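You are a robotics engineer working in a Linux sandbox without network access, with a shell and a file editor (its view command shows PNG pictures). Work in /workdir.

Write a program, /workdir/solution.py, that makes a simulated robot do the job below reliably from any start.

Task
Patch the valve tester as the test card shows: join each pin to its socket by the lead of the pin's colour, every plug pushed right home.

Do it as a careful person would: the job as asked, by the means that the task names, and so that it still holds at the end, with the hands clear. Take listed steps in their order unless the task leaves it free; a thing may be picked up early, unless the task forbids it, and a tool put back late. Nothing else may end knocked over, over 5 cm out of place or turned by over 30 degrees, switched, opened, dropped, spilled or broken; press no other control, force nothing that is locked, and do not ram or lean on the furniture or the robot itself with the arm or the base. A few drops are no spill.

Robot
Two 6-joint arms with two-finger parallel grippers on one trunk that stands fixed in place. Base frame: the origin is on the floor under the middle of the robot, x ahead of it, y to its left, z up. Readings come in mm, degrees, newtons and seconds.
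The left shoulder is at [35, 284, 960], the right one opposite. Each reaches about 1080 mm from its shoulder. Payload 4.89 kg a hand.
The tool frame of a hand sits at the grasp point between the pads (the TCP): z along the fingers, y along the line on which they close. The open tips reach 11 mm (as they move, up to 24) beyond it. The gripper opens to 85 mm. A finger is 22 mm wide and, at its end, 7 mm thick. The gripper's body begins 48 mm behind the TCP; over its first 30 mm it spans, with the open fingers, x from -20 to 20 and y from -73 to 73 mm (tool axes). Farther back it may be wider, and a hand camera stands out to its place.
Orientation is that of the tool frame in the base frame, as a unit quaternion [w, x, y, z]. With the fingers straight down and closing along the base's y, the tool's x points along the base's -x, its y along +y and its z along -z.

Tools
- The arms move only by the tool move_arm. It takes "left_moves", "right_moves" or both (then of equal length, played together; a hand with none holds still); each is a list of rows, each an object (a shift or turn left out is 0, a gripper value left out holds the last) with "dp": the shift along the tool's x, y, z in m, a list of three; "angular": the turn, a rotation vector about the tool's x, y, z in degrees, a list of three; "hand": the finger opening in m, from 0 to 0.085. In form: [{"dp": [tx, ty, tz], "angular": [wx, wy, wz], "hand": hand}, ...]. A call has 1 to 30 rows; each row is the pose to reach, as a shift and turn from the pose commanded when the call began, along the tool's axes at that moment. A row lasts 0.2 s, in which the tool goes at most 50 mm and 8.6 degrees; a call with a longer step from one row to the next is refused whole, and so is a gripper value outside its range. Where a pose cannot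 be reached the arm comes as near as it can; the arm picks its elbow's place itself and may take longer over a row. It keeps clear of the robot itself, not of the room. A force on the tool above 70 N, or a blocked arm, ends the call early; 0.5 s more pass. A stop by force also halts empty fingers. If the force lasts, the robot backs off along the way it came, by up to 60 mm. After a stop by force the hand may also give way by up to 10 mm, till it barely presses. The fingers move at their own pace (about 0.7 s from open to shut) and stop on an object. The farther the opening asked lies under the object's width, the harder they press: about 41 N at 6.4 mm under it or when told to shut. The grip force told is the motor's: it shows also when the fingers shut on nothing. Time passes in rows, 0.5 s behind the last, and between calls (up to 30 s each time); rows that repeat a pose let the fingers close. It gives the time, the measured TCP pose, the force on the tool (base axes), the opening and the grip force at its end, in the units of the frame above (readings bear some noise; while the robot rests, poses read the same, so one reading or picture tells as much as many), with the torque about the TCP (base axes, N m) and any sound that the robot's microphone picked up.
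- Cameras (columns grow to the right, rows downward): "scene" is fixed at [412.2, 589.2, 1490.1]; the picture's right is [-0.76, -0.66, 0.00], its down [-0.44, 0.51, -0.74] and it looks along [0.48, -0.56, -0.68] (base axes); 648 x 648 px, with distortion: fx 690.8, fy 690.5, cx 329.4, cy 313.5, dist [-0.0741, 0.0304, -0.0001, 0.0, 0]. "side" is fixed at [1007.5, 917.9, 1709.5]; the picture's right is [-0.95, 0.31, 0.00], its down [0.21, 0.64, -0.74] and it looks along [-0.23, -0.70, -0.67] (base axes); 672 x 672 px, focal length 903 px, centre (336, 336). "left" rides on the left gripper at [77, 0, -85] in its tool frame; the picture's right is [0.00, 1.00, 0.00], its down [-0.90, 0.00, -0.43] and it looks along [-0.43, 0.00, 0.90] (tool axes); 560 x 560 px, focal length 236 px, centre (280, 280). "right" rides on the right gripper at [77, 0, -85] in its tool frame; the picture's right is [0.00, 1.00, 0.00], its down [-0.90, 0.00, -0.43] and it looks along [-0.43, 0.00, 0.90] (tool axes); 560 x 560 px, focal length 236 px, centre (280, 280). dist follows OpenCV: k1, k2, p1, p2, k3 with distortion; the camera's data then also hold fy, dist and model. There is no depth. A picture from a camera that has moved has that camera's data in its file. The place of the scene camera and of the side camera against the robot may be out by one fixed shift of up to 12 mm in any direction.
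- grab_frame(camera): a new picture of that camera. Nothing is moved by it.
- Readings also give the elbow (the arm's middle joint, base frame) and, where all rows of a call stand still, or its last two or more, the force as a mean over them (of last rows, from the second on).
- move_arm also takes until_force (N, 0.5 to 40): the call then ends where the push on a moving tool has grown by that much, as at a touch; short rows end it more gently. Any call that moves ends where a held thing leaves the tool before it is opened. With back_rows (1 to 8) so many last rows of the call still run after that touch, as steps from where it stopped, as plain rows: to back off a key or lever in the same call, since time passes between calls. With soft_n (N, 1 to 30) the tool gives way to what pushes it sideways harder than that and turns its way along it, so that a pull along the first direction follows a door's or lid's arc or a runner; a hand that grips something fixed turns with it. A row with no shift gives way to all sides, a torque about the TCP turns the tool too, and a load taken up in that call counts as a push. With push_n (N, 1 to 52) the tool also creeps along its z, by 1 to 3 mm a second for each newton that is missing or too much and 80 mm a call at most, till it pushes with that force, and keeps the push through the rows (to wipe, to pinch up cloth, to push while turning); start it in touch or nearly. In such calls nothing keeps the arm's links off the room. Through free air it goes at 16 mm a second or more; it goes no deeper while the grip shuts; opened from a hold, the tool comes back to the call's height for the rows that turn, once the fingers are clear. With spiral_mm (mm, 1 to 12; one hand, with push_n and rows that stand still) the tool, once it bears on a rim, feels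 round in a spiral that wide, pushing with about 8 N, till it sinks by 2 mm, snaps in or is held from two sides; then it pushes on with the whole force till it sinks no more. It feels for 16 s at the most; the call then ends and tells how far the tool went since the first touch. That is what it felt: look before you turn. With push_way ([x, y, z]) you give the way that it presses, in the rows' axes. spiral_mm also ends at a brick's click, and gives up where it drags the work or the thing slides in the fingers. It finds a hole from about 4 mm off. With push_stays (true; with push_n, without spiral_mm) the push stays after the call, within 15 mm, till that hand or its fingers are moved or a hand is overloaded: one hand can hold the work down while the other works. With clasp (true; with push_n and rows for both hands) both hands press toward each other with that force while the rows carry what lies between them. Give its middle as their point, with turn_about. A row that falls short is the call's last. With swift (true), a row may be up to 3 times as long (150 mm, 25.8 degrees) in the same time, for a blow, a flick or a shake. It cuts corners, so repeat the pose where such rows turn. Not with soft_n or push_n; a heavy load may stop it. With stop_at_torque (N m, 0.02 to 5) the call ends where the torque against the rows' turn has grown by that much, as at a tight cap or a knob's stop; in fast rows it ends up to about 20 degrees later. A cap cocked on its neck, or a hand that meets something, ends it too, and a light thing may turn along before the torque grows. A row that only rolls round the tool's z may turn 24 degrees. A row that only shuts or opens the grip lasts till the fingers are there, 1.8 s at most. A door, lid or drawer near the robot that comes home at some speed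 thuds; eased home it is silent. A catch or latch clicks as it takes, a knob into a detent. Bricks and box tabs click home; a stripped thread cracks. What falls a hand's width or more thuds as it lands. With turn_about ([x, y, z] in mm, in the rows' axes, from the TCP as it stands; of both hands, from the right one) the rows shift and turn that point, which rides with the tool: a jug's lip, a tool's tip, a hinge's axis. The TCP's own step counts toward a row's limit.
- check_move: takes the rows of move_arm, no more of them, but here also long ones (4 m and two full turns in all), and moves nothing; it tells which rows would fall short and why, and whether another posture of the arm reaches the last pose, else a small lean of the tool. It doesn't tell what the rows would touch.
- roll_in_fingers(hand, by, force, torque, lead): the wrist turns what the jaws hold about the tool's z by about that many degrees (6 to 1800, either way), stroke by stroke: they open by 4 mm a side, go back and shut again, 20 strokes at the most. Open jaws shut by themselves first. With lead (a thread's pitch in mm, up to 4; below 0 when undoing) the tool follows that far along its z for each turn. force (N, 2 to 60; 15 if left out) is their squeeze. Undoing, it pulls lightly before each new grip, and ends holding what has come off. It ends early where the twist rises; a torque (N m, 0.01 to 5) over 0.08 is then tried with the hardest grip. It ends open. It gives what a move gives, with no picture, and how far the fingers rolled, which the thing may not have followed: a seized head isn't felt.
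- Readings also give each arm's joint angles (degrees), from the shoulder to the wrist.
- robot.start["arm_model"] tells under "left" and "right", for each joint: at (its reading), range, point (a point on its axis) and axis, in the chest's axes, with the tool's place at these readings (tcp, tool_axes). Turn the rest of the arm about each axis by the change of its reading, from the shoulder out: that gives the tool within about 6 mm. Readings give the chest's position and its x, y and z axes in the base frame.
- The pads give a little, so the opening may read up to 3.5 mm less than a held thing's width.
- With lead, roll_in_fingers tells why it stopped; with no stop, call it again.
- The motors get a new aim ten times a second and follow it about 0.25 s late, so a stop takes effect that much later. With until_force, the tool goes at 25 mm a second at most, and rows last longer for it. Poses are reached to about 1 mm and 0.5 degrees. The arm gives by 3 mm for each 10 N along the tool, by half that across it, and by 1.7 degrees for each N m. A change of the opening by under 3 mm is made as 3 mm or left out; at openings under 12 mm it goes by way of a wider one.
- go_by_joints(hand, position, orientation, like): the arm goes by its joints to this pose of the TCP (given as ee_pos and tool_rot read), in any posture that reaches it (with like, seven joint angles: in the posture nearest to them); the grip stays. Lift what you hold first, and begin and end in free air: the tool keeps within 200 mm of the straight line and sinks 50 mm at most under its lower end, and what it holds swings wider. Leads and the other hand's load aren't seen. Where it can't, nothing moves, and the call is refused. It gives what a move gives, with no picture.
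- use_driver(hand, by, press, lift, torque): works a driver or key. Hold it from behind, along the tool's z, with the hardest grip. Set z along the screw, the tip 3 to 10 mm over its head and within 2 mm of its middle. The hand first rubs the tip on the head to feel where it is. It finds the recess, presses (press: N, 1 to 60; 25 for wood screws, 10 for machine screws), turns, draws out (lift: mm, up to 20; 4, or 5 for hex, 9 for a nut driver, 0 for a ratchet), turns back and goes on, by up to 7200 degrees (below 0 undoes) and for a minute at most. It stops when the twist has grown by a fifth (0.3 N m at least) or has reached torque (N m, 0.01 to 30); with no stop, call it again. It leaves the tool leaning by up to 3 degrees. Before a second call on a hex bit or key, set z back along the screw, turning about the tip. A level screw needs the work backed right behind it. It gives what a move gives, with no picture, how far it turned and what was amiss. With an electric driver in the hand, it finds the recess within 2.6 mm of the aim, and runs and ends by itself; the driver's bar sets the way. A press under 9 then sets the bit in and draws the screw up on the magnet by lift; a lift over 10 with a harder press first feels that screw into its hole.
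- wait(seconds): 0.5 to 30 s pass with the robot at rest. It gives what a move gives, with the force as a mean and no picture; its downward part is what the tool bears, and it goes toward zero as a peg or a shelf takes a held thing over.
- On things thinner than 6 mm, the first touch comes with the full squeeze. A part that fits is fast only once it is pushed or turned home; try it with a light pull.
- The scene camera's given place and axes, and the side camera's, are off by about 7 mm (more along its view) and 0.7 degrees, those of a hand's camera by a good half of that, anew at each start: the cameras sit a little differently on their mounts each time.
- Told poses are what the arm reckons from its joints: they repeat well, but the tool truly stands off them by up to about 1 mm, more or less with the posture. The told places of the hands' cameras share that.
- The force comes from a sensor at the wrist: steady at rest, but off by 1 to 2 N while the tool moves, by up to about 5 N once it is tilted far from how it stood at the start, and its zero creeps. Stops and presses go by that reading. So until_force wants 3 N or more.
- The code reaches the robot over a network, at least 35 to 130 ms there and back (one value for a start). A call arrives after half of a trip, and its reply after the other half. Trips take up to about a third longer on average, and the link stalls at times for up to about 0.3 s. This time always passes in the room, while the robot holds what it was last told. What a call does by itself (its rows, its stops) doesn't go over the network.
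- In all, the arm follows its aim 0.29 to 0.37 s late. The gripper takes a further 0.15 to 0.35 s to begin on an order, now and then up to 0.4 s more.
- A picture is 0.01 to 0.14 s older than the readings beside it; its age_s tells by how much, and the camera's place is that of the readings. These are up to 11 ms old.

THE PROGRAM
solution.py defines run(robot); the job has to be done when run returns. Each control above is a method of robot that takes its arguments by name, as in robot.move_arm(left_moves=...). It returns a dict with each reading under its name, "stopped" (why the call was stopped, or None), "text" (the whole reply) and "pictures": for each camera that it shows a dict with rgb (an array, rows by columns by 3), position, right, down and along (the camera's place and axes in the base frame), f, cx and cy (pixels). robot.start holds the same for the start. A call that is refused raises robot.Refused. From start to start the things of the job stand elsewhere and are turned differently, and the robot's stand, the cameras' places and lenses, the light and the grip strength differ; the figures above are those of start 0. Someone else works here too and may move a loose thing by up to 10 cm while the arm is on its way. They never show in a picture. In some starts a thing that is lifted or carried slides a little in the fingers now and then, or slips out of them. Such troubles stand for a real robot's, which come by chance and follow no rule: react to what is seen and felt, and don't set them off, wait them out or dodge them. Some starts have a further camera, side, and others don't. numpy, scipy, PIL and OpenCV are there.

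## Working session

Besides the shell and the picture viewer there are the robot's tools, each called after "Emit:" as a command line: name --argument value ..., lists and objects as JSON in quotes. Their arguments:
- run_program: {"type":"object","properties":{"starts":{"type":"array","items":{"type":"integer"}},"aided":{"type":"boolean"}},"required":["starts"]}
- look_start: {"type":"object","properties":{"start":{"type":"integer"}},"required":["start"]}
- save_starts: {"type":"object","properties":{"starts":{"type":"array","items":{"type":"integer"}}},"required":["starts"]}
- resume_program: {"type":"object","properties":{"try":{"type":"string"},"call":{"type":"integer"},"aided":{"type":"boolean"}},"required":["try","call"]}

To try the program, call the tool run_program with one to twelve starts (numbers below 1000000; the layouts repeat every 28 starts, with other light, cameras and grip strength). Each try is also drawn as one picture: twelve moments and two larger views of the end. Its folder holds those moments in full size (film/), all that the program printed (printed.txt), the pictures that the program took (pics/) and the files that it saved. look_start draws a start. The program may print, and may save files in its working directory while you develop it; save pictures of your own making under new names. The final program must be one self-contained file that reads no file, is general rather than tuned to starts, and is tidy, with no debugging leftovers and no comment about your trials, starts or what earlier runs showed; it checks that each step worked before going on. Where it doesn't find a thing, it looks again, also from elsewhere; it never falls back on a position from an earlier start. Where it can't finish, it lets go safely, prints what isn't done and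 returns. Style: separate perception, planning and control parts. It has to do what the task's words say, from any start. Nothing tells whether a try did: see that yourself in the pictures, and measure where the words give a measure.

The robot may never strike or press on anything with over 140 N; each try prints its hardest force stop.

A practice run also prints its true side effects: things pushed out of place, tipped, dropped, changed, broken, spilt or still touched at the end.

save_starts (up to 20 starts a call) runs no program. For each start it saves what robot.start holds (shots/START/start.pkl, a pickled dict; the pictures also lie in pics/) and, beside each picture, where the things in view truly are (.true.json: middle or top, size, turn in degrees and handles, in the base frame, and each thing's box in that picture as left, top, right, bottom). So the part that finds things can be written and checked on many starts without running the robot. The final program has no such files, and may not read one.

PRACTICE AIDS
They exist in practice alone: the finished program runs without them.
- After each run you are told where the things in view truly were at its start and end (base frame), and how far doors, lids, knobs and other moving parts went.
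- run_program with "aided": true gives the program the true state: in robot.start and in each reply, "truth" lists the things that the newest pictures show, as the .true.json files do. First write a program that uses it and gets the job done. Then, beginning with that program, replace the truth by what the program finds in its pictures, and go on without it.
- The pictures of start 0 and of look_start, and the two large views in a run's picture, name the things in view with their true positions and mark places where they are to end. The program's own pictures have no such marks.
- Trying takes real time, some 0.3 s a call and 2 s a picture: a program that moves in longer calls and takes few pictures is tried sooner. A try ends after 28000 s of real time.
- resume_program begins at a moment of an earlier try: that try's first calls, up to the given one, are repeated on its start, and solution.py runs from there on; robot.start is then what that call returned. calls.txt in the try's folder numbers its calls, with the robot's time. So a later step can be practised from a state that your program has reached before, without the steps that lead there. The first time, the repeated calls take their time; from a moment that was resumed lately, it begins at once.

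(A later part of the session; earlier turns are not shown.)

```bash
cd /workdir && cmp solution.py old/solution_023.py; diff -ru old/src_023 src; ls runs | tail -20
```

```text
diff -ru old/src_023/00_head.py src/00_head.py
--- old/src_023/00_head.py	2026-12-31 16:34:17.885148654 +0000
+++ src/00_head.py	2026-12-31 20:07:11.386452666 +0000
@@ -27,8 +27,9 @@
 CARD_ROWS = 246.0 - 27.8 * np.arange(9)
 CARD_BAR, CARD_TEXT, LABEL_TEXT = (-113.0, -13.0), (77.0, 202.0), (11.0, 35.0)
 
-# The hand, in tool axes.
+# The hand, in tool axes. A block stands out from the gripper's back, and a cord can catch on it.
 FINGER_TIP, FINGER_HALF_WIDTH, FINGER_THICKNESS = 24.0, 11.0, 7.0
+HAND_BLOCK = (-40.0, 0.0, -100.0)
 
 HANDS = ("left", "right")
 OTHER = {"left": "right", "right": "left"}
diff -ru old/src_023/50_kin.py src/50_kin.py
--- old/src_023/50_kin.py	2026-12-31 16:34:17.885087944 +0000
+++ src/50_kin.py	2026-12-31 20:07:11.387316607 +0000
@@ -61,7 +61,7 @@
     for side in (-1, 1):
         balls += [(0, side * (half + 4), tip - 24, 12), (0, side * (half + 7), tip - 46, 17),
                   (0, side * (half / 2 + 30), -52, 24)]
-    balls += [(0, 0, -72, 36), (0, 0, -105, 42), (-40, 0, -100, 25), (52, 0, -105, 18),
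+    balls += [(0, 0, -72, 36), (0, 0, -105, 42), (*HAND_BLOCK, 25), (52, 0, -105, 18),
               (82, 0, -96, 23), (0, 0, -150, 43), (0, 0, -195, 44)]
     balls = np.array(balls, float)
     return np.column_stack([pose.p + balls[:, :3] @ pose.R.T, balls[:, 3]])
diff -ru old/src_023/55_plan.py src/55_plan.py
--- old/src_023/55_plan.py	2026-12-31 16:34:17.885130614 +0000
+++ src/55_plan.py	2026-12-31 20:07:11.387734678 +0000
@@ -332,14 +332,15 @@
         return placing(BEST_GRIP, middle - UP * BARREL_MIDDLE, -UP, heading(TAKING_SIDE[hand] + veer))
 
     def taking(self, hand, plug, grip, holder, veer):
-        """The pose that takes a hanging plug in this grip, clear of the holder's pose."""
+        """The pose that takes a hanging plug in this grip, clear of its cord and of the holder's pose."""
         upright = self.upright_taking(hand, plug.middle, veer)
         openings = {hand: OPEN_TO_TAKE, OTHER[hand]: 12.0}
 
         def cost(pose):
             margin = min(self.margin({hand: backed(pose, back), OTHER[hand]: holder}, openings)
                          for back in (0, 50))
-            return max(0.0, 15 - margin) + gap(pose, upright)[1] / 10
+            from_cord, _ = segment_distance(pose.p + pose.R @ HAND_BLOCK, pose.p, holder.p)
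+            return max(0.0, 15 - margin) + max(0.0, 55 - from_cord) / 4 + gap(pose, upright)[1] / 10
 
         pose = min((placing(grip, plug.tip, plug.axis, heading(TAKING_SIDE[hand] + veer + more))
                     for more in (0, -20, 20, -40, 40, -70, 70)), key=cost)
@@ -383,6 +384,15 @@
             raise Setback("the hands cannot meet")
         return best
 
+    def tipping(self, hand, grip):
+        """A pose over the station with the gripper's back turned down, so that a cord on it falls off."""
+        poses = []
+        for lean, side, roll in product((50, 62, 75), (0, 25, 50, 75), (105, 135, 160)):
+            axes = leaning(lean, heading(180 + side * SIDE[hand]), -roll * SIDE[hand])
+            place = hanging_place(grip.in_base(Pose(np.zeros(3), axes)))
+            poses.append(Pose(self.station() + UP * 40 - place, axes))
+        return max(poses, key=lambda pose: pose.R[2, 0] + min(self.margin({hand: pose}, {hand: 12.0}) - 20, 0))
+
     def letting_hang(self, hand, grips):
         """Poses from which this hand lets its plug hang at the station, under the other hand."""
         axes = self.upright_taking(hand, self.station()).R
diff -ru old/src_023/75_hands.py src/75_hands.py
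--- old/src_023/75_hands.py	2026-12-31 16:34:17.885174124 +0000
+++ src/75_hands.py	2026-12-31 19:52:51.446371357 +0000
@@ -2,7 +2,7 @@
 class Hands:
     """Moves the hands along planned ways, and keeps track of the plugs that they hold."""
 
-    RESISTANCE = 7.0
+    RESISTANCE, TAUT = 7.0, 12.0
 
     def __init__(self, arms, plan):
         self.arms, self.plan = arms, plan
@@ -24,8 +24,11 @@
         self.go(*stages, openings=openings, pace=pace)
 
     def swing(self, goals):
-        """Bring both hands, with one lead between them, to their goals."""
-        self.go(*self.plan.swing(self.arms.poses(), self.grips, goals), pace=30)
+        """Bring both hands, with one lead between them, to their goals. False if it comes taut."""
+        stages = self.plan.swing(self.arms.poses(), self.grips, goals)
+        arrived = self.arms.move(*stages, pace=30, until_force=self.TAUT)
+        self.check_grips()
+        return arrived
 
     def creep(self, *stages):
         """Go where leads may be in the way, and stop at any resistance."""
diff -ru old/src_023/80_job.py src/80_job.py
--- old/src_023/80_job.py	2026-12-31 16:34:17.885009764 +0000
+++ src/80_job.py	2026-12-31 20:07:11.388071269 +0000
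@@ -200,6 +200,15 @@
             self.hands.creep(*self.plan.lifting(self.arms.poses(), hand, grip, widths))
             self.hands.travel({hand: self.plan.holding(hand, grip)}, hanging=(hand, grip), pace=30)
 
+    def tip_over(self, hand):
+        """Tip this hand over for a moment, in case its lead is draped on it."""
+        self.present(hand)
+        self.hands.rest(OTHER[hand])
+        grip = self.grips[hand]
+        self.hands.travel({hand: self.plan.tipping(hand, grip)}, hanging=(hand, grip), pace=30)
+        self.arms.wait(2)
+        peek(self, "scene")
+
     def watch_hanging(self, hand, colour):
         """Find the plug that hangs from the other hand, once it has stopped swinging."""
         middle, wanted = hanging_place(self.hands.held(OTHER[hand])), GOOD_FIT
@@ -217,11 +226,13 @@
 
     def take_hanging(self, hand, colour):
         """Take the plug that hangs from the other hand; after a miss, from another side."""
-        self.present(OTHER[hand])
-        holder = self.arms.pose(OTHER[hand])
         veer, slant = ((0, 0), (20, 5), (-20, 5))[self.misses % 3]
         grip = slanted_grip(BEST_GRIP.slant + slant)
         self.misses += 1
+        if self.misses % 3 == 0:
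+            self.tip_over(OTHER[hand])
+        self.present(OTHER[hand])
+        holder = self.arms.pose(OTHER[hand])
         plug, views = self.watch_hanging(hand, colour)
         self.hands.go({hand: backed(self.plan.taking(hand, plug, grip, holder, veer), 50)}, pace=25)
         plug, fit = fit_plug(views + [self.arms.look(hand)], colour, plug, (2, 2, 2), (4, 4))
@@ -241,9 +252,17 @@
         self.grips[hand], self.misses = grip, 0
 
     def let_hang(self, hand):
-        """Lower this hand's plug under the other hand and let it go."""
-        self.hands.swing(self.plan.letting_hang(hand, self.grips))
+        """Lower this hand's plug under the other hand and let it go.
+
+        If the lead comes taut on the way, both hands go on as one to where it can hang free.
+        """
+        if self.hands.swing(self.plan.letting_hang(hand, self.grips)):
+            return self.release(hand)
+        print("A lead came taut between the hands.")
+        shift = self.plan.station() + UP * 20 - hanging_place(self.hands.held(OTHER[hand]))
+        self.hands.travel({each: shifted(pose, shift) for each, pose in self.arms.poses().items()})
         self.release(hand)
+        self.tip_over(OTHER[hand])
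 
     def release(self, hand):
         """Open the fingers and draw them back from a hanging plug."""
@@ -402,7 +421,8 @@
             self.reject_grip(hand if cost >= NO_WAY else OTHER[hand],
                              "the plug cannot reach its socket as held")
         high, *stages = self.plan.entering(hand, self.grips[hand], marks[0], azimuth)
-        self.hands.swing(high)
+        if not self.hands.swing(high):
+            self.reject_grip(hand, "the lead came taut between the hands")
         self.check_tester(OTHER[hand], marks[0])
         self.hands.enter(stages)
         self.plug_in(hand, colour, marks[0], azimuth)
023_start1052
023_start1053
024_start1036
024_start1039
024_start1040
024_start1045
024_start1046
024_start1051
024_start1054
024_start1055
024_start1057
024_start1060
024_start1061
024_start1063
025_start1055
026_start1055
027_start1055
028_start1055
029_start1055
030_start1055
```

```bash
cd /workdir && cat src/80_job.py
```

```text
# ========================================================================= the job

class Skill:
    """One part of the job, done with the hands."""

    def __init__(self, hands):
        self.hands, self.arms, self.plan, self.grips = hands, hands.arms, hands.plan, hands.grips


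class Surveying(Skill):
    """Finds the tester, puts the cameras right, reads the card and looks over the bench."""

    def find_tester(self):
        self.plan.tester = self.plan.card = None
        for hand, y, spread in (("left", -40, 10), ("right", -160, 40), ("left", 160, 40)):
            for view in self.hands.views_from(hand, [Pose(np.array([740.0, y, 980.0]), FINGERS_DOWN)]):
                tester, score = search_tester(view, 781 + np.arange(-spread, spread + 1, 10))
                if score > 0.5:
                    self.plan.tester, self.plan.wall = tester, tester.origin[1] - 550
                    return view
        raise Setback("the tester is not in sight")

    def measure_tester(self):
        """Fit the tester's place, the cameras' mounts and their colours; give the views of the panel."""
        views = [self.find_tester()]
        middle = self.plan.tester.origin + self.plan.tester.uphill * 25
        for hand, side in SIDE.items():
            views += self.hands.views_from(hand, [looking(middle, *place) for place in (
                (200, 5, 180, 0), (200, 22, 180, 0), (190, 35, 180 - 40 * side, -45 * side),
                (190, 30, 180 + 30 * side, 40 * side), (170, 50, 180, 0))])
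        tester, mounts, counts, miss = calibrate(views, self.plan.tester)
        note("calibrated", tester.origin, tester.yaw, mounts, counts, miss)
        if miss > 1.0 or min(counts.values()) < 30:
            raise Setback("the views of the tester do not agree")
        self.plan.tester, self.arms.mounts = tester, mounts
        for hand in HANDS:
            self.arms.palettes[hand] = Palette([view for view in views if view.hand == hand], tester)
        dump("survey", (tester.origin, tester.yaw, self.arms.mounts, {h: p.__dict__ for h, p in self.arms.palettes.items()}))
        return views

    def read_targets(self, panel):
        """The column of each colour's socket; while in doubt, look at the card and the labels again."""
        tester, views = self.plan.tester, []
        for ahead, aside, rise, doubt in ((-10, 70, 240, 0.05), (20, 10, 280, 0.04), (-40, 130, 210, 0.01)):
            for hand in HANDS[::-1]:
                views += self.hands.views_from(hand, [
                    Pose(tester.origin + (ahead, aside * SIDE[hand], rise), leaning(70, -EX))])
            card, fit = find_card(views, tester) if views else (None, 0.0)
            note("card", card and card.origin, fit)
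            if fit > 0.7:
                self.plan.card = card
                targets = read_card(views, card, panel, tester, doubt)
                if targets:
                    return targets
            for hand in HANDS:
                panel += self.hands.views_from(hand, [looking(tester.socket(1.4, column), 165, 15, 180, 0)
                                                      for column in (1, 4, 7)])
        raise Setback("the test card cannot be read")

    def look_over_bench(self):
        """Find the bench's ends, and give views of the leads on it."""
        tester, views = self.plan.tester, []
        for hand, side in SIDE.items():
            views += self.hands.views_from(hand, [
                Pose(tester.origin + (ahead, 270 * side, 110), leaning(lean, -EX))
                for ahead, lean in ((-60, 5), (70, 20))])
        self.plan.front, self.plan.wall = bench_ends(views, tester)
        note("room", self.plan.card.origin, 0, self.plan.front, self.plan.wall)
        return views


class Lifting(Skill):
    """Finds a lying lead and lifts it by one plug."""

    def __init__(self, hands):
        super().__init__(hands)
        self.leads, self.levels, self.overviews, self.trace = {}, dict(USUAL_LEVELS), [], None
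        self.misses, self.just_missed = [], False

    def take_stock(self, views):
        """Note the leads that the views show; give the pairs of which one has to wait for the other."""
        finds = lying_leads(views, self.plan.tester)
        self.leads = {colour: [find.plug for find in pair] for colour, pair in finds.items()}
        self.levels.update({colour: np.mean([find.level for find in pair]) for colour, pair in finds.items()})
        self.overviews = views
        note("leads", {c: [(round(f.fit, 2), f.plug.middle, round(f.level, 2)) for f in p] for c, p in finds.items()})
        return waiting_leads(views, self.leads, self.plan.tester.bench)

    def plugs_in_view(self, view, colour, middle, reach):
        finds, twin = lying_plugs(view, colour, self.plan.tester, middle, reach), TWINS.get(colour)
        if twin and twin not in self.plan.patched:
            finds = [find for find in finds
                     if abs(find.level - self.levels[colour]) < abs(find.level - self.levels[twin])]
        return [find.plug for find in finds[:2]]

    def search(self, colour):
        """Look over the bench for a lead that is not where it was."""
        for hand, pose in self.plan.search_poses(self.plan.station() if self.trace is None else self.trace):
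            for view in self.hands.views_from(hand, [pose]):
                self.leads[colour] = self.plugs_in_view(view, colour, view.tool.p, 300)
                if self.leads[colour]:
                    self.overviews.append(view)
                    return
        raise Setback("the lead is not in sight")

    def hindrance(self, view, pose, opening):
        """How much speaks against putting the fingers there: what lies under them, and misses near by."""
        nearness = [np.sum(np.divide(gap(pose, miss), (10, 15)) ** 2) for miss in self.misses]
        return (25 * clutter_under(view, pose, opening, self.plan.tester.bench)
                + 6 * np.sum(np.exp(np.negative(nearness))))

    def aim_at_plug(self, colour):
        """Bring a hand over a plug of a lying lead: (hand, plug, pose, approach, view)."""
        hands, here, plugs = HANDS, None, self.leads.pop(colour)
        self.trace, view = plugs[0].middle, best_view(self.overviews[::-1], plugs)
        for attempt in range(4):
            def hindrance(plug, pose):
                moved = np.sum(np.divide(gap(here, pose), (100, 40))) if attempt else 0
                return self.hindrance(view, pose, OPEN_TO_PICK) + 15 * hemmed_in(view, plug) + moved

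            hand, plug, pose, approach = self.plan.pick(hands, plugs, hindrance)
            note("pick", colour, plug, tilt_and_roll(pose.R), clutter_under(view, pose, OPEN_TO_PICK, self.plan.tester.bench))
            if attempt == 3 or attempt and np.all(np.less(gap(here, approach), (50, 15))):
                self.leads[colour] = plugs
                return hand, plug, pose, approach, view
            self.hands.rest(OTHER[hand])
            view = self.hands.view_from(hand, approach, openings={hand: OPEN_TO_AIM})
            hands, here = [hand], view.tool
            plugs = self.plugs_in_view(view, colour, plug.middle, 150) or still_lying(view, colour, plugs)
            if not plugs:
                raise Setback("the lead is not where it was")

    def hover(self, hand, approach, pose, opening):
        """Bring the fingers from their approach to a little above a pose, and keep the way back."""
        above = shifted(pose, UP * 16)
        self.hands.trail = [{hand: approach}, {hand: shifted(pose, UP * 25)}]
        self.hands.go({hand: above}, pace=25, openings={hand: opening})
        self.hands.settle(hand, above)

    def lower(self, hand, pose):
        """Bring the fingertips down to a pose. False if they land on something thick."""
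        self.arms.move({hand: pose}, pace=4, until_force=4)
        return self.arms.pose(hand).p[2] < pose.p[2] + 4.5

    def close_on(self, hand, plug, pose):
        """Grip a lying plug's barrel. The fingers close in above any lead beside it, to spare that."""
        narrow = min(LOOSE + 2 * FINGER_HALF_WIDTH * abs(plug.axis @ pose.R[:, 1]), OPEN_TO_PICK)
        return (self.lower(hand, shifted(pose, UP * 4.5)) and self.arms.grip(hand, narrow) < narrow + 4
                and self.lower(hand, pose) and self.arms.pinch(hand))

    def make_room(self, hand, plug, view):
        """Part a plug from what crowds it: set the shut fingers between them, open them and sweep aside."""
        approach, pose, swept = self.plan.parting(hand, plug, crowded_side(view, plug),
                                                  lambda _, pose: self.hindrance(view, pose, SHUT))
        self.misses.append(pose)
        self.hands.go({hand: approach}, openings={hand: SHUT})
        self.hover(hand, approach, pose, SHUT)
        if self.lower(hand, pose):
            self.arms.grip(hand, OPEN_TO_AIM)
            self.arms.move({hand: shifted(self.arms.pose(hand), swept.p - pose.p)}, pace=5, until_force=5)
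        peek(self, hand)
        self.hands.trail[-1] = {hand: shifted(self.arms.pose(hand), UP * 25)}
        self.hands.leave()

    def pick_up(self, colour):
        """Grip one plug of a lying lead and lift it; after a miss in a crowd, only make room for that."""
        if not self.leads.get(colour):
            self.search(colour)
        hand, plug, pose, approach, view = self.aim_at_plug(colour)
        missed, self.just_missed = self.just_missed, False
        if missed and clutter_under(view, pose, OPEN_TO_PICK, self.plan.tester.bench) > 0.08:
            return self.make_room(hand, plug, view)
        self.hover(hand, approach, pose, OPEN_TO_PICK)
        if not self.close_on(hand, plug, pose):
            peek(self, hand)
            self.misses, self.just_missed = self.misses + [pose], True
            self.arms.grip(hand, max(OPEN_TO_PICK, self.arms.opening(hand) + 4))
            raise Setback("the fingers missed the plug")
        self.hands.note_grip(hand, plug)
        self.hands.badly_held.add(hand)
        self.misses = []
        del self.leads[colour]
        self.hands.leave()
        self.hands.check_grips()


class Passing(Skill):
    """Passes a lead from hand to hand, so that each gets a plug in a grip fit for the panel."""

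    def __init__(self, hands):
        super().__init__(hands)
        self.misses = 0

    def present(self, hand):
        """Let the lead in this hand hang at the station."""
        grip = self.grips[hand]
        if np.linalg.norm(hanging_place(self.hands.held(hand)) - self.plan.station()) > 10:
            self.hands.rest(OTHER[hand])
            widths = {each: self.arms.opening(each) for each in HANDS}
            self.hands.creep(*self.plan.lifting(self.arms.poses(), hand, grip, widths))
            self.hands.travel({hand: self.plan.holding(hand, grip)}, hanging=(hand, grip), pace=30)

    def tip_over(self, hand):
        """Tip this hand over for a moment, in case its lead is draped on it."""
        self.present(hand)
        self.hands.rest(OTHER[hand])
        grip = self.grips[hand]
        self.hands.travel({hand: self.plan.tipping(hand, grip)}, hanging=(hand, grip), pace=30)
        self.arms.wait(2)
        peek(self, "scene")

    def watch_hanging(self, hand, colour):
        """Find the plug that hangs from the other hand, once it has stopped swinging."""
        middle, wanted = hanging_place(self.hands.held(OTHER[hand])), GOOD_FIT
        pairs = list(self.plan.watching(hand, middle, self.arms.pose(OTHER[hand])))
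        for first, second in (2 * pairs)[:3]:
            self.hands.travel({hand: first}, openings={hand: OPEN_TO_TAKE})
            self.arms.wait(4)
            views = [self.arms.look(hand), self.hands.view_from(hand, second)]
            plug, fit = hanging_plug(views, colour, middle, (70, 70, 55))
            note("hanging", plug, fit, "expected", middle, "held", self.hands.held(OTHER[hand]))
            if fit > wanted:
                return plug, views
            middle, wanted = plug.middle if fit > FAINT_FIT else middle, FAINT_FIT
        raise Setback("no plug hangs from the hand")

    def take_hanging(self, hand, colour):
        """Take the plug that hangs from the other hand; after a miss, from another side."""
        veer, slant = ((0, 0), (20, 5), (-20, 5))[self.misses % 3]
        grip = slanted_grip(BEST_GRIP.slant + slant)
        self.misses += 1
        if self.misses % 3 == 0:
            self.tip_over(OTHER[hand])
        self.present(OTHER[hand])
        holder = self.arms.pose(OTHER[hand])
        plug, views = self.watch_hanging(hand, colour)
        self.hands.go({hand: backed(self.plan.taking(hand, plug, grip, holder, veer), 50)}, pace=25)
        plug, fit = fit_plug(views + [self.arms.look(hand)], colour, plug, (2, 2, 2), (4, 4))
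        note("refit", plug, fit)
        if fit < FAINT_FIT:
            raise Setback("the hanging plug does not keep still")
        pose = self.plan.taking(hand, plug, grip, holder, veer)
        self.hands.go({hand: pose}, pace=15)
        self.hands.settle(hand, pose)
        pinched = self.arms.pinch(hand)
        self.hands.note_grip(hand, plug)
        grip = held_plug([self.arms.look(hand)], self.grips[hand])
        note("TAKEN", pinched, grip.in_base(self.arms.pose(hand)), grip.slant, grip.tip - self.grips[hand].tip)
        if not (pinched and is_fit_to_plug(grip)):
            self.release(hand)
            raise Setback("the hanging plug was not caught well")
        self.grips[hand], self.misses = grip, 0

    def let_hang(self, hand):
        """Lower this hand's plug under the other hand and let it go.

        If the lead comes taut on the way, both hands go on as one to where it can hang free.
        """
        if self.hands.swing(self.plan.letting_hang(hand, self.grips)):
            return self.release(hand)
        print("A lead came taut between the hands.")
        shift = self.plan.station() + UP * 20 - hanging_place(self.hands.held(OTHER[hand]))
        self.hands.travel({each: shifted(pose, shift) for each, pose in self.arms.poses().items()})
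        self.release(hand)
        self.tip_over(OTHER[hand])

    def release(self, hand):
        """Open the fingers and draw them back from a hanging plug."""
        self.grips.pop(hand)
        self.arms.grip(hand, OPEN_TO_TAKE)
        self.hands.go({hand: backed(self.arms.pose(hand), 60)}, pace=20)


class Plugging(Skill):
    """Brings held plugs to their sockets and pushes them home."""

    def __init__(self, hands):
        super().__init__(hands)
        self.seated = {colour: [] for colour in PIN_ROW}

    def check_tester(self, hand, mark):
        """Look whether the tester still stands where it did; if not, find it anew and start over."""
        view, before = self.arms.look(hand), self.plan.tester
        tester, count = follow_tester(view, before, mark, 4.0)
        note("tester", tester.origin - before.origin, tester.yaw - before.yaw, count)
        if count < 3:
            found, _ = search_tester(view, [before.origin[2]])
< truncated lines 288-314 >
...= follow_tester(hover, self.plan.tester, mark, 4.0)
        note("hover", tester.origin - self.plan.tester.origin, _)
        pose = plugging(tester, self.grips[hand], mark, azimuth, 10)
        self.hands.creep({hand: shifted(pose, pose.R[:, 1] * 5.5)})
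        if self.sink(hand, tester, 12, 6) < -5:
            self.sink(hand, tester, 12, 12)
        touch = self.arms.look(hand)
        tester, _ = follow_tester(touch, tester, mark, 3.0)
        note("before", self.depth(hand, tester), self.grips[hand].tip, self.grips[hand].slant)
        self.grips[hand] = held_plug([hover, touch], self.grips[hand], tester)
        note("touch", tester.origin - self.plan.tester.origin, _, self.grips[hand].tip, self.grips[hand].slant)
        touch.name and dump(touch.name[:4] + "_touch", (tester.origin, tester.yaw, tuple(self.grips[hand]), mark))
        if not is_fit_to_plug(self.grips[hand]):
            self.reject_grip(hand, "the plug has shifted in the fingers")
        if self.plan.plugging_margin(hand, self.grips[hand], mark, azimuth) < LEAST_MARGIN:
            raise Setback("the arm cannot push the plug home from this side")
        return tester

    def find_hole(self, hand, tester, mark, azimuth):
        """Dab with the held pin on its socket's middle and round it, until it goes in."""
        aim = plugging(tester, self.grips[hand], mark, azimuth, 2.5)
        ways = np.array([unit(across(aim.R[:, 0], tester.normal)), aim.R[:, 1]])
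        for offset in DABS:
            lifted = shifted(self.arms.pose(hand), tester.normal * (2.5 + self.depth(hand, tester)))
            self.hands.go({hand: lifted}, {hand: shifted(aim, offset @ ways)}, pace=6)
            depths = [0.0, self.sink(hand, tester, 9, 7)]
            while depths[-2] + 0.5 < depths[-1] < 4:
                depths.append(self.sink(hand, tester, 9, 9))
            note("DAB", offset, depths[1:], ways @ (self.hands.held(hand).tip - tester.socket(*mark)))
            if depths[-1] >= 4:
                return
        self.reject_grip(hand, "the pin does not find its hole")

    def regrip(self, hand, tester, mark):
        """Loosen the fingers, so that the hole sets its plug straight, and grip it again."""
        plug = Plug(tester.socket(*mark) - tester.normal * self.depth(hand, tester), -tester.normal)
        self.arms.grip(hand, LOOSE)
        self.arms.grip(hand, SHUT)
        self.hands.note_grip(hand, plug)

    def push_in(self, hand, tester, mark):
        """Push a plug whose pin is in its hole, harder and harder, until it snaps; tell the force."""
        for force in (24, 32, 40):
            depth = self.sink(hand, tester, PIN_END + 22, force)
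            note("PUSH", force, depth, self.arms.heard("snap"))
            if self.arms.heard("snap"):
                return force
            if depth > 5.5:
                self.regrip(hand, tester, mark)
        if depth > 11:
            self.arms.press(hand, self.grips[hand].axis, 52)
        if not self.arms.heard("snap"):
            self.reject_grip(hand, "the plug does not go home")
        return force

    def push_home(self, hand, tester, force, unloaded):
        """Push a plug that has snapped in, until it goes no deeper and the hand stays bearing on it.

        A hand gives way after a push, and may take the plug a little way back with it.
        """
        for _ in range(4):
            before = self.depth(hand, tester)
            gain = self.sink(hand, tester, before + 18, force) - before
            note("SEAT", before, gain, (self.arms.force(hand) - unloaded) @ tester.normal, self.arms.reading["stopped"] is not None)
            if abs(gain) < 0.5 and (self.arms.force(hand) - unloaded) @ tester.normal > -1:
                return

    def draw_back(self, hand):
        """Open the fingers and draw them out of the wiring."""
        self.grips.pop(hand, None)
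        self.hands.trail = []
        self.arms.grip(hand, OPEN_AT_PANEL)
        back = {hand: backed(self.arms.pose(hand), 140)}
        self.arms.move(back, until_force=Hands.RESISTANCE)
        if self.arms.reading["stopped"]:
            self.shed(hand, [*self.plan.sheddings(hand, self.arms.pose(hand)), [back]])

    def shed(self, hand, ways):
        """Try way after way, with a growing pull, to get rid of a lead that hangs on the fingers."""
        for force, way in product((7, 14, 22), ways):
            note("SHED"); peek(self, hand)
            self.arms.move(*way, until_force=force)
            if not self.arms.reading["stopped"]:
                return
        raise Caught("a lead hangs on the %s hand's fingers" % hand)

    def plug_in(self, hand, colour, mark, azimuth):
        """Push the held plug home from a little above its socket, and let it go."""
        above, unloaded = self.arms.pose(hand), self.arms.force(hand)
        try:
            tester = self.feel_panel(hand, mark, azimuth)
            self.find_hole(hand, tester, mark, azimuth)
            self.push_home(hand, tester, self.push_in(hand, tester, mark), unloaded)
        except Setback:
            peek(self, hand)
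            pose, normal = self.arms.pose(hand), self.plan.tester.normal
            self.arms.move({hand: shifted(pose, normal * ((above.p - pose.p) @ normal))}, pace=5)
            raise
        peek(self, hand)
        self.seated[colour].append(mark)
        self.draw_back(hand)

    def plug_first(self, colour, marks):
        """Bring both plugs to the panel and plug one into the upper row."""
        hand, (cost, azimuth), (other_cost, *_) = self.plan.sharing(self.grips, marks)
        note("ways", hand, cost, azimuth, other_cost)
        if max(cost, other_cost) >= NO_WAY:
            self.reject_grip(hand if cost >= NO_WAY else OTHER[hand],
                             "the plug cannot reach its socket as held")
        high, *stages = self.plan.entering(hand, self.grips[hand], marks[0], azimuth)
        if not self.hands.swing(high):
            self.reject_grip(hand, "the lead came taut between the hands")
        self.check_tester(OTHER[hand], marks[0])
        self.hands.enter(stages)
        self.plug_in(hand, colour, marks[0], azimuth)

    def plug_second(self, colour, pin):
        """Plug the end that is still held into its pin, or into one on the way there."""
        (hand, grip), = self.grips.items()
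        self.hands.rest(OTHER[hand])
        cost, azimuth, mark = self.plan.pin_way(hand, grip, pin)
        note("way", cost, azimuth, mark)
        if cost >= NO_WAY:
            self.reject_grip(hand, "the plug cannot reach its pin as held")
        before, *stages = self.plan.entering(hand, grip, mark, azimuth)
        self.hands.creep(before)
        self.check_tester(hand, mark)
        self.hands.enter(stages)
        self.plug_in(hand, colour, mark, azimuth)

    def reach_seated(self, hand, mark, azimuth):
        """Bring the open fingers round a plug that stands in the panel; give the tester as seen there."""
        home = plugging(self.plan.tester, BEST_GRIP, mark, azimuth, -PIN_END)
        outward = self.plan.tester.uphill * (25 if mark[0] else -25)
        self.hands.travel({hand: shifted(backed(home, 140), outward)}, openings={hand: OPEN_AT_PANEL})
        self.check_tester(hand, mark)
        self.hands.enter([{hand: shifted(backed(home, 50), outward)}, {hand: backed(home, 50)}])
        tester, _ = follow_tester(self.arms.look(hand), self.plan.tester, mark, 4.0)
        self.hands.enter([{hand: plugging(tester, BEST_GRIP, mark, azimuth, -PIN_END)}])
        return tester

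    def pull_out(self, colour, pin):
        """Take a lead's last plug out again: to move it on to its pin, or as its free end is lost."""
        mark, onward = self.seated[colour][-1], [pin] * (len(self.seated[colour]) == 2)
        costs = {hand: sum(self.plan.plugging_way(hand, BEST_GRIP, each)[0] for each in [mark] + onward)
                 for hand in HANDS if hand not in self.grips}
        hand = min(costs, key=costs.get)
        if costs[hand] >= NO_WAY:
            raise Setback("the seated plug cannot be reached")
        _, azimuth = self.plan.plugging_way(hand, BEST_GRIP, mark)
        *ways_out, low = self.plan.entering(hand, BEST_GRIP, mark, azimuth)
        if self.grips:
            self.hands.creep({OTHER[hand]: low[OTHER[hand]]})
        else:
            self.hands.rest(OTHER[hand])
        tester = self.reach_seated(hand, mark, azimuth)
        gripped = self.arms.pinch(hand)
        if gripped:
            self.hands.note_grip(hand, Plug(tester.socket(*mark) - tester.normal * PIN_END, -tester.normal))
            self.arms.feel(hand, tester.normal * (PIN_END + LOW), 25)
            self.arms.pops -= self.arms.heard("pop")
        if not gripped or self.depth(hand, tester) > 0:
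            self.draw_back(hand)
            raise Setback("the plug does not come out")
        peek(self, hand)
        self.seated[colour].remove(mark)
        self.hands.trail = [{each: stage[each] for each in self.grips} for stage in ways_out]
        self.hands.leave()

    def put_down(self):
        """Lower whatever the hands hold until it nearly lies, let go and draw back."""
        if self.grips:
            self.arms.move(self.plan.lowering(self.arms.poses(), self.grips), until_force=4)
        for hand in list(self.grips):
            self.draw_back(hand)

    def inspect(self):
        """Look whether the seated plugs still cover their holes, and forget those that do not.

        A plug pops when it comes out, so after a pop less plain a sight will do.
        """
        tester, views, pops = self.plan.tester, [], self.arms.pops
        middle = tester.origin + tester.uphill * 25 + tester.normal * 30
        for hand, side in SIDE.items():
            views += self.hands.views_from(hand, [looking(middle, 270, 20, 180, 0),
                                                  looking(middle, 270, 35, 180 - 35 * side, -30 * side)])
        holes = sorted((hole_brightness(views, colour, tester, mark), colour, mark)
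                       for colour, marks in self.seated.items() for mark in marks)
        note("holes", pops, holes)
        for level, colour, mark in holes[:max(pops, 1)]:
            if level < (0.4 if pops else 0.2):
                print("%s lead: a plug has come out" % colour)
                self.seated[colour].remove(mark)
        self.arms.pops = 0


class Job:
    """Surveys the bench, patches lead after lead, and checks the panel at the end."""

    SURVEYS, ROUNDS, SETBACKS_A_LEAD, SETBACKS_IN_ALL = 3, 3, 10, 50

    def __init__(self, robot):
        self.arms, self.plan = Arms(robot), Planner(robot.start)
        self.hands = Hands(self.arms, self.plan)
        self.surveying, self.lifting = Surveying(self.hands), Lifting(self.hands)
        self.passing, self.plugging = Passing(self.hands), Plugging(self.hands)
        self.grips, self.seated = self.hands.grips, self.plugging.seated
        self.marks, self.setbacks = {}, 0

    def survey(self):
        """Find out where everything is and what the card asks; give the order of the leads."""
        for _ in range(self.SURVEYS):
            try:
                targets = self.surveying.read_targets(self.surveying.measure_tester())
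                waits = self.lifting.take_stock(self.surveying.look_over_bench())
                break
            except Setback as setback:
                note("SETBACK survey", setback)
                print("survey: %s" % setback)
        else:
            raise Setback("the bench could not be surveyed")
        self.marks = {colour: ((1, targets[colour]), (0, column)) for column, colour in enumerate(PIN_ROW)}
        for colour in PIN_ROW[0], PIN_ROW[-1]:
            waits |= self.plan.waiting_for(colour, self.marks[colour])
        note("order", patching_order(targets, waits), waits)
        return patching_order(targets, waits)

    def step(self, colour):
        """Do the next thing for a lead, by what the hands hold and what is plugged in."""
        badly_held = [hand for hand in self.grips if hand in self.hands.badly_held]
        if self.seated[colour] and self.grips and not badly_held:
            self.plugging.plug_second(colour, self.marks[colour][1])
        elif self.seated[colour]:
            self.plugging.pull_out(colour, self.marks[colour][1])
        elif not self.grips:
            self.lifting.pick_up(colour)
        elif len(self.grips) == 1:
            self.passing.take_hanging(OTHER[next(iter(self.grips))], colour)
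        elif badly_held:
            self.passing.let_hang(badly_held[0])
        else:
            self.plugging.plug_first(colour, self.marks[colour])

    def recover(self):
        """Take stock of what the hands still hold, and bring them back into free air."""
        self.arms.wait(1)
        for hand in [hand for hand in self.grips if not self.arms.holds(hand)]:
            self.lifting.trace = self.hands.held(hand).middle
            del self.grips[hand]
        self.hands.leave()

    def patch(self, colour):
        """Patch one lead, going on from wherever a setback leaves it; after too many, put it down."""
        self.plan.patched.pop(colour, None)
        limit = min(self.setbacks + self.SETBACKS_A_LEAD, self.SETBACKS_IN_ALL)
        while self.undone([colour]):
            if self.setbacks >= limit:
                return self.plugging.put_down()
            try:
                self.step(colour)
            except Setback as setback:
                note("SETBACK", colour, setback)
                print("%s lead: %s" % (colour, setback))
                peek(self, "left", "right", "scene")
                self.setbacks += 1
                self.recover()
        self.plan.patched[colour] = self.marks[colour]

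    def undone(self, colours):
        return [colour for colour in colours if tuple(self.seated[colour]) != self.marks.get(colour)]

    def work(self):
        order = self.survey()
        for _ in range(self.ROUNDS):
            for colour in self.undone(order):
                self.patch(colour)
            self.plugging.inspect()
            if not self.undone(order):
                return

    def withdraw(self):
        """Let go of whatever is still held, and take both hands away."""
        self.plugging.put_down()
        for hand in HANDS:
            self.hands.rest(hand)


def run(robot):
    job = Job(robot)
    for part in (job.work, job.withdraw):
        try:
            part()
        except Setback as setback:
            print("Stopped: %s." % setback)
        except Caught as caught:
            print("Stopped, since a harder pull would drag the tester: %s." % caught)
            break
        except (ArithmeticError, LookupError, ValueError, cv2.error) as error:
            print("Stopped, since a picture or a reading made no sense: %r." % error)
    undone = job.undone(PIN_ROW)
    print("Not patched: %s." % ", ".join(undone) if undone else "All nine leads are patched.")
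```

```bash
cd /workdir && sed -n 1,260p src/55_plan.py
```

```text
OPEN_WIDE, OPEN_TO_TAKE, OPEN_TO_AIM, OPEN_TO_PICK = 85.0, 45.0, 38.0, 26.0
OPEN_AT_PANEL, LOOSE, SHUT = 23.0, 16.0, 0.0

# The side from which each hand comes to a hanging plug, and those from which it looks first.
TAKING_SIDE = {"left": 158.0, "right": 245.0}
WATCHING_SIDES = {"left": (210.0, 155.0), "right": (175.0, 230.0)}

# A plug is carried HIGH over the wiring, comes down a GATE outside its row and goes in LOW.
# So it pushes the other leads aside, and never dives through one of their loops.
HIGH, LOW, GATE = 165.0, 16.0, 40.0
LEAST_MARGIN = 4.0

# The awkwardness of a way that cannot be taken, and of one by another pin.
NO_WAY, DETOUR = 99.0, 8.0

# Where a pin is tried round its socket's middle: toward the wrist and aside, in mm.
DABS = np.array([(0, 0), (1.8, 0), (-1.8, 0), (3.6, 0), (-3.6, 0), (0.9, 1.4), (-0.9, -1.4),
                 (0.9, -1.4), (-0.9, 1.4), (5.4, 0), (-5.4, 0)])


def slanted_grip(slant):
    """A plug slanted in the pads, its barrel 6 mm proud of the fingertips."""
    axis = turn(EY, slant) @ UP
    return Plug(UP * 12.0 + axis * PINCH, axis)


BEST_GRIP = slanted_grip(39.0)


def is_fit_to_plug(grip):
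    """Whether a plug is held firmly, and so that the fingers let it go right home."""
    corner = np.array([FINGER_HALF_WIDTH, 0, FINGER_TIP])
    proud = (grip.at(PIN_END) - corner) @ grip.axis
    return 1.5 < proud < 13 and 24 < grip.slant < 56 and grip.distance(UP * 12.0) < 8


def placing(grip, tip, axis, side):
    """The pose that puts a held plug at tip, along axis, with the wrist leaning toward side."""
    axes = frame(axis, side) @ frame(grip.axis, EX).T
    return Pose(tip - axes @ grip.tip, axes)


def plugging(tester, grip, mark, azimuth, height, out=0.0):
    """The pose with the pin's tip this high over a socket and so far outside its row.

    azimuth turns the hand's lean leftward from the front.
    """
    tip = tester.socket(*mark) + tester.normal * height + tester.uphill * (out if mark[0] else -out)
    return placing(grip, tip, -tester.normal, turn(tester.normal, -azimuth) @ -tester.uphill)


def backed(pose, distance):
    return shifted(pose, -pose.R[:, 2] * distance)


def looking(target, distance, lean, side, roll):
    """A pose from which the hand's camera sees target clear of the fingers."""
    axes = leaning(lean, heading(side), roll)
    return Pose(target - axes @ (unit([-0.3, 0, 0.95]) * distance + [77, 0, -85]), axes)


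def resting(hand):
    return Pose(np.array([450.0, SIDE[hand] * 365, 1130.0]), leaning(10, -EX))


def hanging_place(held):
    """Where the other plug's middle hangs when this plug is held in the air."""
    rise = -held.axis[2]
    return (held.at(PLUG_END) - across(held.axis, UP) * (45 + 50 * rise)
            - UP * (235 - 30 * rise - 30 * rise ** 2))


def patching_order(targets, waits):
    """An order of the leads that fills the upper row outward.

    targets gives each colour's column; waits holds pairs (lead, lead that should go before it).
    """
    colours = sorted(targets, key=targets.get)
    orders = []
    for ways in product((False, True), repeat=len(colours) - 1):
        low = high = ways.count(False)
        order = [colours[low]]
        for way in ways:
            low, high = low - (not way), high + way
            order.append(colours[high if way else low])
        orders.append(order)

    def cost(order):
        early = sum(order.index(later) < order.index(sooner) for later, sooner in waits)
        crossed = sum(min(PIN_ROW.index(a), targets[a]) < targets[b] < max(PIN_ROW.index(a), targets[a])
                      for i, a in enumerate(order) for b in order[i + 1:])
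        return 10 * early + crossed + 0.1 * abs(targets[order[0]] - 4)

    return min(orders, key=cost)


class Planner:
    """Chooses poses and ways that the arms can reach and that keep clear of the room."""

    def __init__(self, start):
        chest = Pose(np.array(start["chest position"], float), np.array(start["chest axes"]).T)
        self.models = {hand: ArmModel(start["arm_model"][hand], chest) for hand in HANDS}
        self.tester, self.card, self.front, self.wall = None, None, 0.0, -560.0
        self.patched = {}

    # --- clearance

    def distance(self, points):
        """How far points lie from the bench, the wall, the tester and the card."""
        gaps = [points[:, 1] - self.wall]
        if self.tester:
            local = self.tester.local(points)
            gaps += [points[:, 2] - self.tester.bench, self.tester.distance(points),
                     box_distance(local, (100, -150, 0), (160, 150, 55)),
                     box_distance(local, (110, -20, 0), (150, 20, 90))]
        if self.card:
            gaps.append(self.card.distance(points))
        return np.min(gaps, axis=0)

    def margin(self, poses, openings, hanging=None):
        """The least gap between the arms, or a hanging lead, and all else; pads aside.

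        It is below 0 for poses that the arms cannot take.
        """
        bodies, gaps = [], []
        for hand, pose in poses.items():
            model = self.models[hand]
            joints = model.solve(pose)
            if joints is None:
                return -999.0
            body = np.vstack([hand_balls(pose, openings[hand]), model.balls(joints)])
            bodies.append(body)
            gaps.append(np.min(self.distance(body[4:, :3]) - body[4:, 3]))
            if model.strain(joints):
                gaps.append(-2 * model.strain(joints))
        if len(bodies) == 2:
            gaps.append(balls_gap(*bodies) - 10)
        if hanging:
            hand, grip = hanging
            gaps.append(self.hanging_margin(grip.in_base(poses[hand])))
        return float(min(gaps))

    def hanging_margin(self, held):
        """How clear of the room a lead hangs from this plug, and how well over the bench."""
        line = hanging_place(held) + UP * np.array([[-BARREL_MIDDLE], [30], [90]])
        return min(self.distance(line).min() - 15, self.wiring_distance(line).min() + 20,
                   line[0, 0] - self.front - 10)

    def wiring_distance(self, points):
        """How far points lie from the space that the patched leads take up."""
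        if not self.patched:
            return np.full(len(points), 999.0)
        panel = (points - self.tester.origin) @ np.column_stack(
            [self.tester.row, self.tester.uphill, self.tester.normal])
        return box_distance(panel, (-165, -35, 0), (165, ROW_GAP + 25, 145))

    def wiring_margin(self, pose, opening):
        """How clear of the wiring a hand is; it may brush the leads, which give way."""
        balls = hand_balls(pose, opening)
        return float(np.min(self.wiring_distance(balls[:, :3]) - balls[:, 3])) + 25

    def is_free(self, hand, pose):
        """Whether an open hand can stand there, clear of the room and of the wiring."""
        return self.way_margin({hand: pose}, [{hand: pose}], {hand: OPEN_WIDE}) > 10

    def way_margin(self, now, stages, openings, hanging=None):
        least = 999.0
        for stage in stages:
            goals = {**now, **stage}
            steps = max(max(np.divide(gap(now[hand], goals[hand]), (30, 10))) for hand in now)
            shares = np.linspace(0, 1, int(steps) + 2)[1:]
            ways = {hand: blend(now[hand], goals[hand], shares) for hand in now}
            for i in range(len(shares)):
                poses = {hand: way[i] for hand, way in ways.items()}
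                least = min(least, self.margin(poses, openings, hanging),
                            *(self.wiring_margin(poses[hand], openings[hand]) for hand in stage))
            now = goals
        return least

    def route(self, now, goals, openings, hanging=None):
        """Stages that bring the hands from now to their goals, round what is in the way."""
        ways = [[goals]]
        if hanging:
            ways.append(self.along_front(now, goals, *hanging) + [goals])
        for back, rise in ((0, 70), (70, 30), (60, 150), (160, 60), (150, 220), (260, 160)):
            shift = UP * rise - EX * back
            first, second = ({hand: shifted(poses[hand], shift) for hand in goals}
                             for poses in (now, goals))
            ways += [[second, goals], [first, goals], [first, second, goals]]
        return self.freest(now, ways, openings, 20.0, hanging)

    def freest(self, now, ways, openings, wanted, hanging=None):
        """The first of the ways that has the wanted margin, or else the one with the most.

        No way is asked to be freer than the place where it begins or ends.
        """
        start, end = (self.way_margin(poses, [poses], openings, hanging) - 2
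                      for poses in (now, {**now, **ways[0][-1]}))
        margins = []
        for way in ways:
            margins.append(self.way_margin(now, way, openings, hanging))
            if margins[-1] >= min(wanted, start, max(end, 0)) > -500:
                return way
        if max(margins) < min(-5, max(start, -60)):
            raise Setback("there is no free way for the arms")
        return ways[int(np.argmax(margins))]

    def along_front(self, now, goals, hand, grip):
        """Stages that carry a hanging lead along the strip of bench in front of the tester."""
        start, end = (hanging_place(grip.in_base(poses[hand])) for poses in (now, goals))
        shares = np.linspace(0, 1, 5)
        stages = []
        for share, pose in zip(shares, blend(now[hand], goals[hand], shares)):
            place = start + share * (end - start)
            edge = self.tester.origin + self.tester.row * np.clip(self.tester.local(place)[1], -200, 200)
            place[0] = min(place[0], max(self.front + 45, (self.front + edge[0]) / 2 - 30))
            stages.append({hand: shifted(pose, place - hanging_place(grip.in_base(pose)))})
        return stages

    def swing(self, now, grips, goals):
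        """Stages that bring two hands with one lead between them round each other to their goals."""
        turns = {hand: blend(now[hand], goals[hand], (0.25, 0.5, 0.75)) for hand in HANDS}
        stages = []
        for left, right in zip(turns["left"], turns["right"]):
            span = (grips["left"].in_base(left).at(PLUG_END) - grips["right"].in_base(right).at(PLUG_END))
            wanted = np.sqrt(max(165 ** 2 - span[0] ** 2 - span[2] ** 2, 0))
            spread = EY * max(0.0, min(wanted, 140) - span[1]) / 2
            stages.append({"left": shifted(left, spread), "right": shifted(right, -spread)})
        ways = []
        for back, rise, ends in product((0, 60), (0, 50, 100), (False, True)):
            way = [now] + stages + [goals] if ends else stages
            ways.append([{hand: shifted(pose, UP * rise - EX * back) for hand, pose in stage.items()}
                         for stage in way] + [goals])
        return self.freest(now, ways, dict.fromkeys(HANDS, 12.0), 8.0)

    # --- picking a plug off the bench

    def search_poses(self, trace):
        """Hands and poses from which they see the bench, part by part, beginning near trace."""
        places = ((-40, 290, 110, 10), (70, 270, 110, 20), (-130, 40, 200, 0), (0, 450, 110, 15),
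                  (170, 400, 110, 35), (-110, 230, 70, 0))
        near = self.nearer_hand(trace)
        ways = [(near, Pose(np.array([*trace[:2], self.tester.bench + 160]), leaning(10, -EX)))]
        for hand in (near, OTHER[near]):
            ways += [(hand, Pose(self.tester.origin + (ahead, aside * SIDE[hand], rise), leaning(lean, -EX)))
                     for ahead, aside, rise, lean in places]
        return [(hand, pose) for hand, pose in ways if self.is_free(hand, pose)]

    def nearer_hand(self, point):
        return "left" if self.tester.local(point)[1] < 0 else "right"

    def picks(self, plug):
        """Ways to grip a lying plug's barrel: (awkwardness, pose)."""
        yaw = np.degrees(np.arctan2(plug.axis[1], plug.axis[0]))
        pads = np.array([(x, y * (OPEN_TO_PICK / 2 + FINGER_THICKNESS), FINGER_TIP)
                         for x in (-FINGER_HALF_WIDTH, FINGER_HALF_WIDTH) for y in (-1, 1)])
        for skew, lean, tilt in product((0, -12, 12, -23, 23, -33, 33), (20, 5, 32, 44, 56, -20, -35),
                                        (0, -7, 7)):
            way = heading(yaw + skew)
            axes = turn(way, tilt) @ leaning(lean, -way, yaw + skew - 180)
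```

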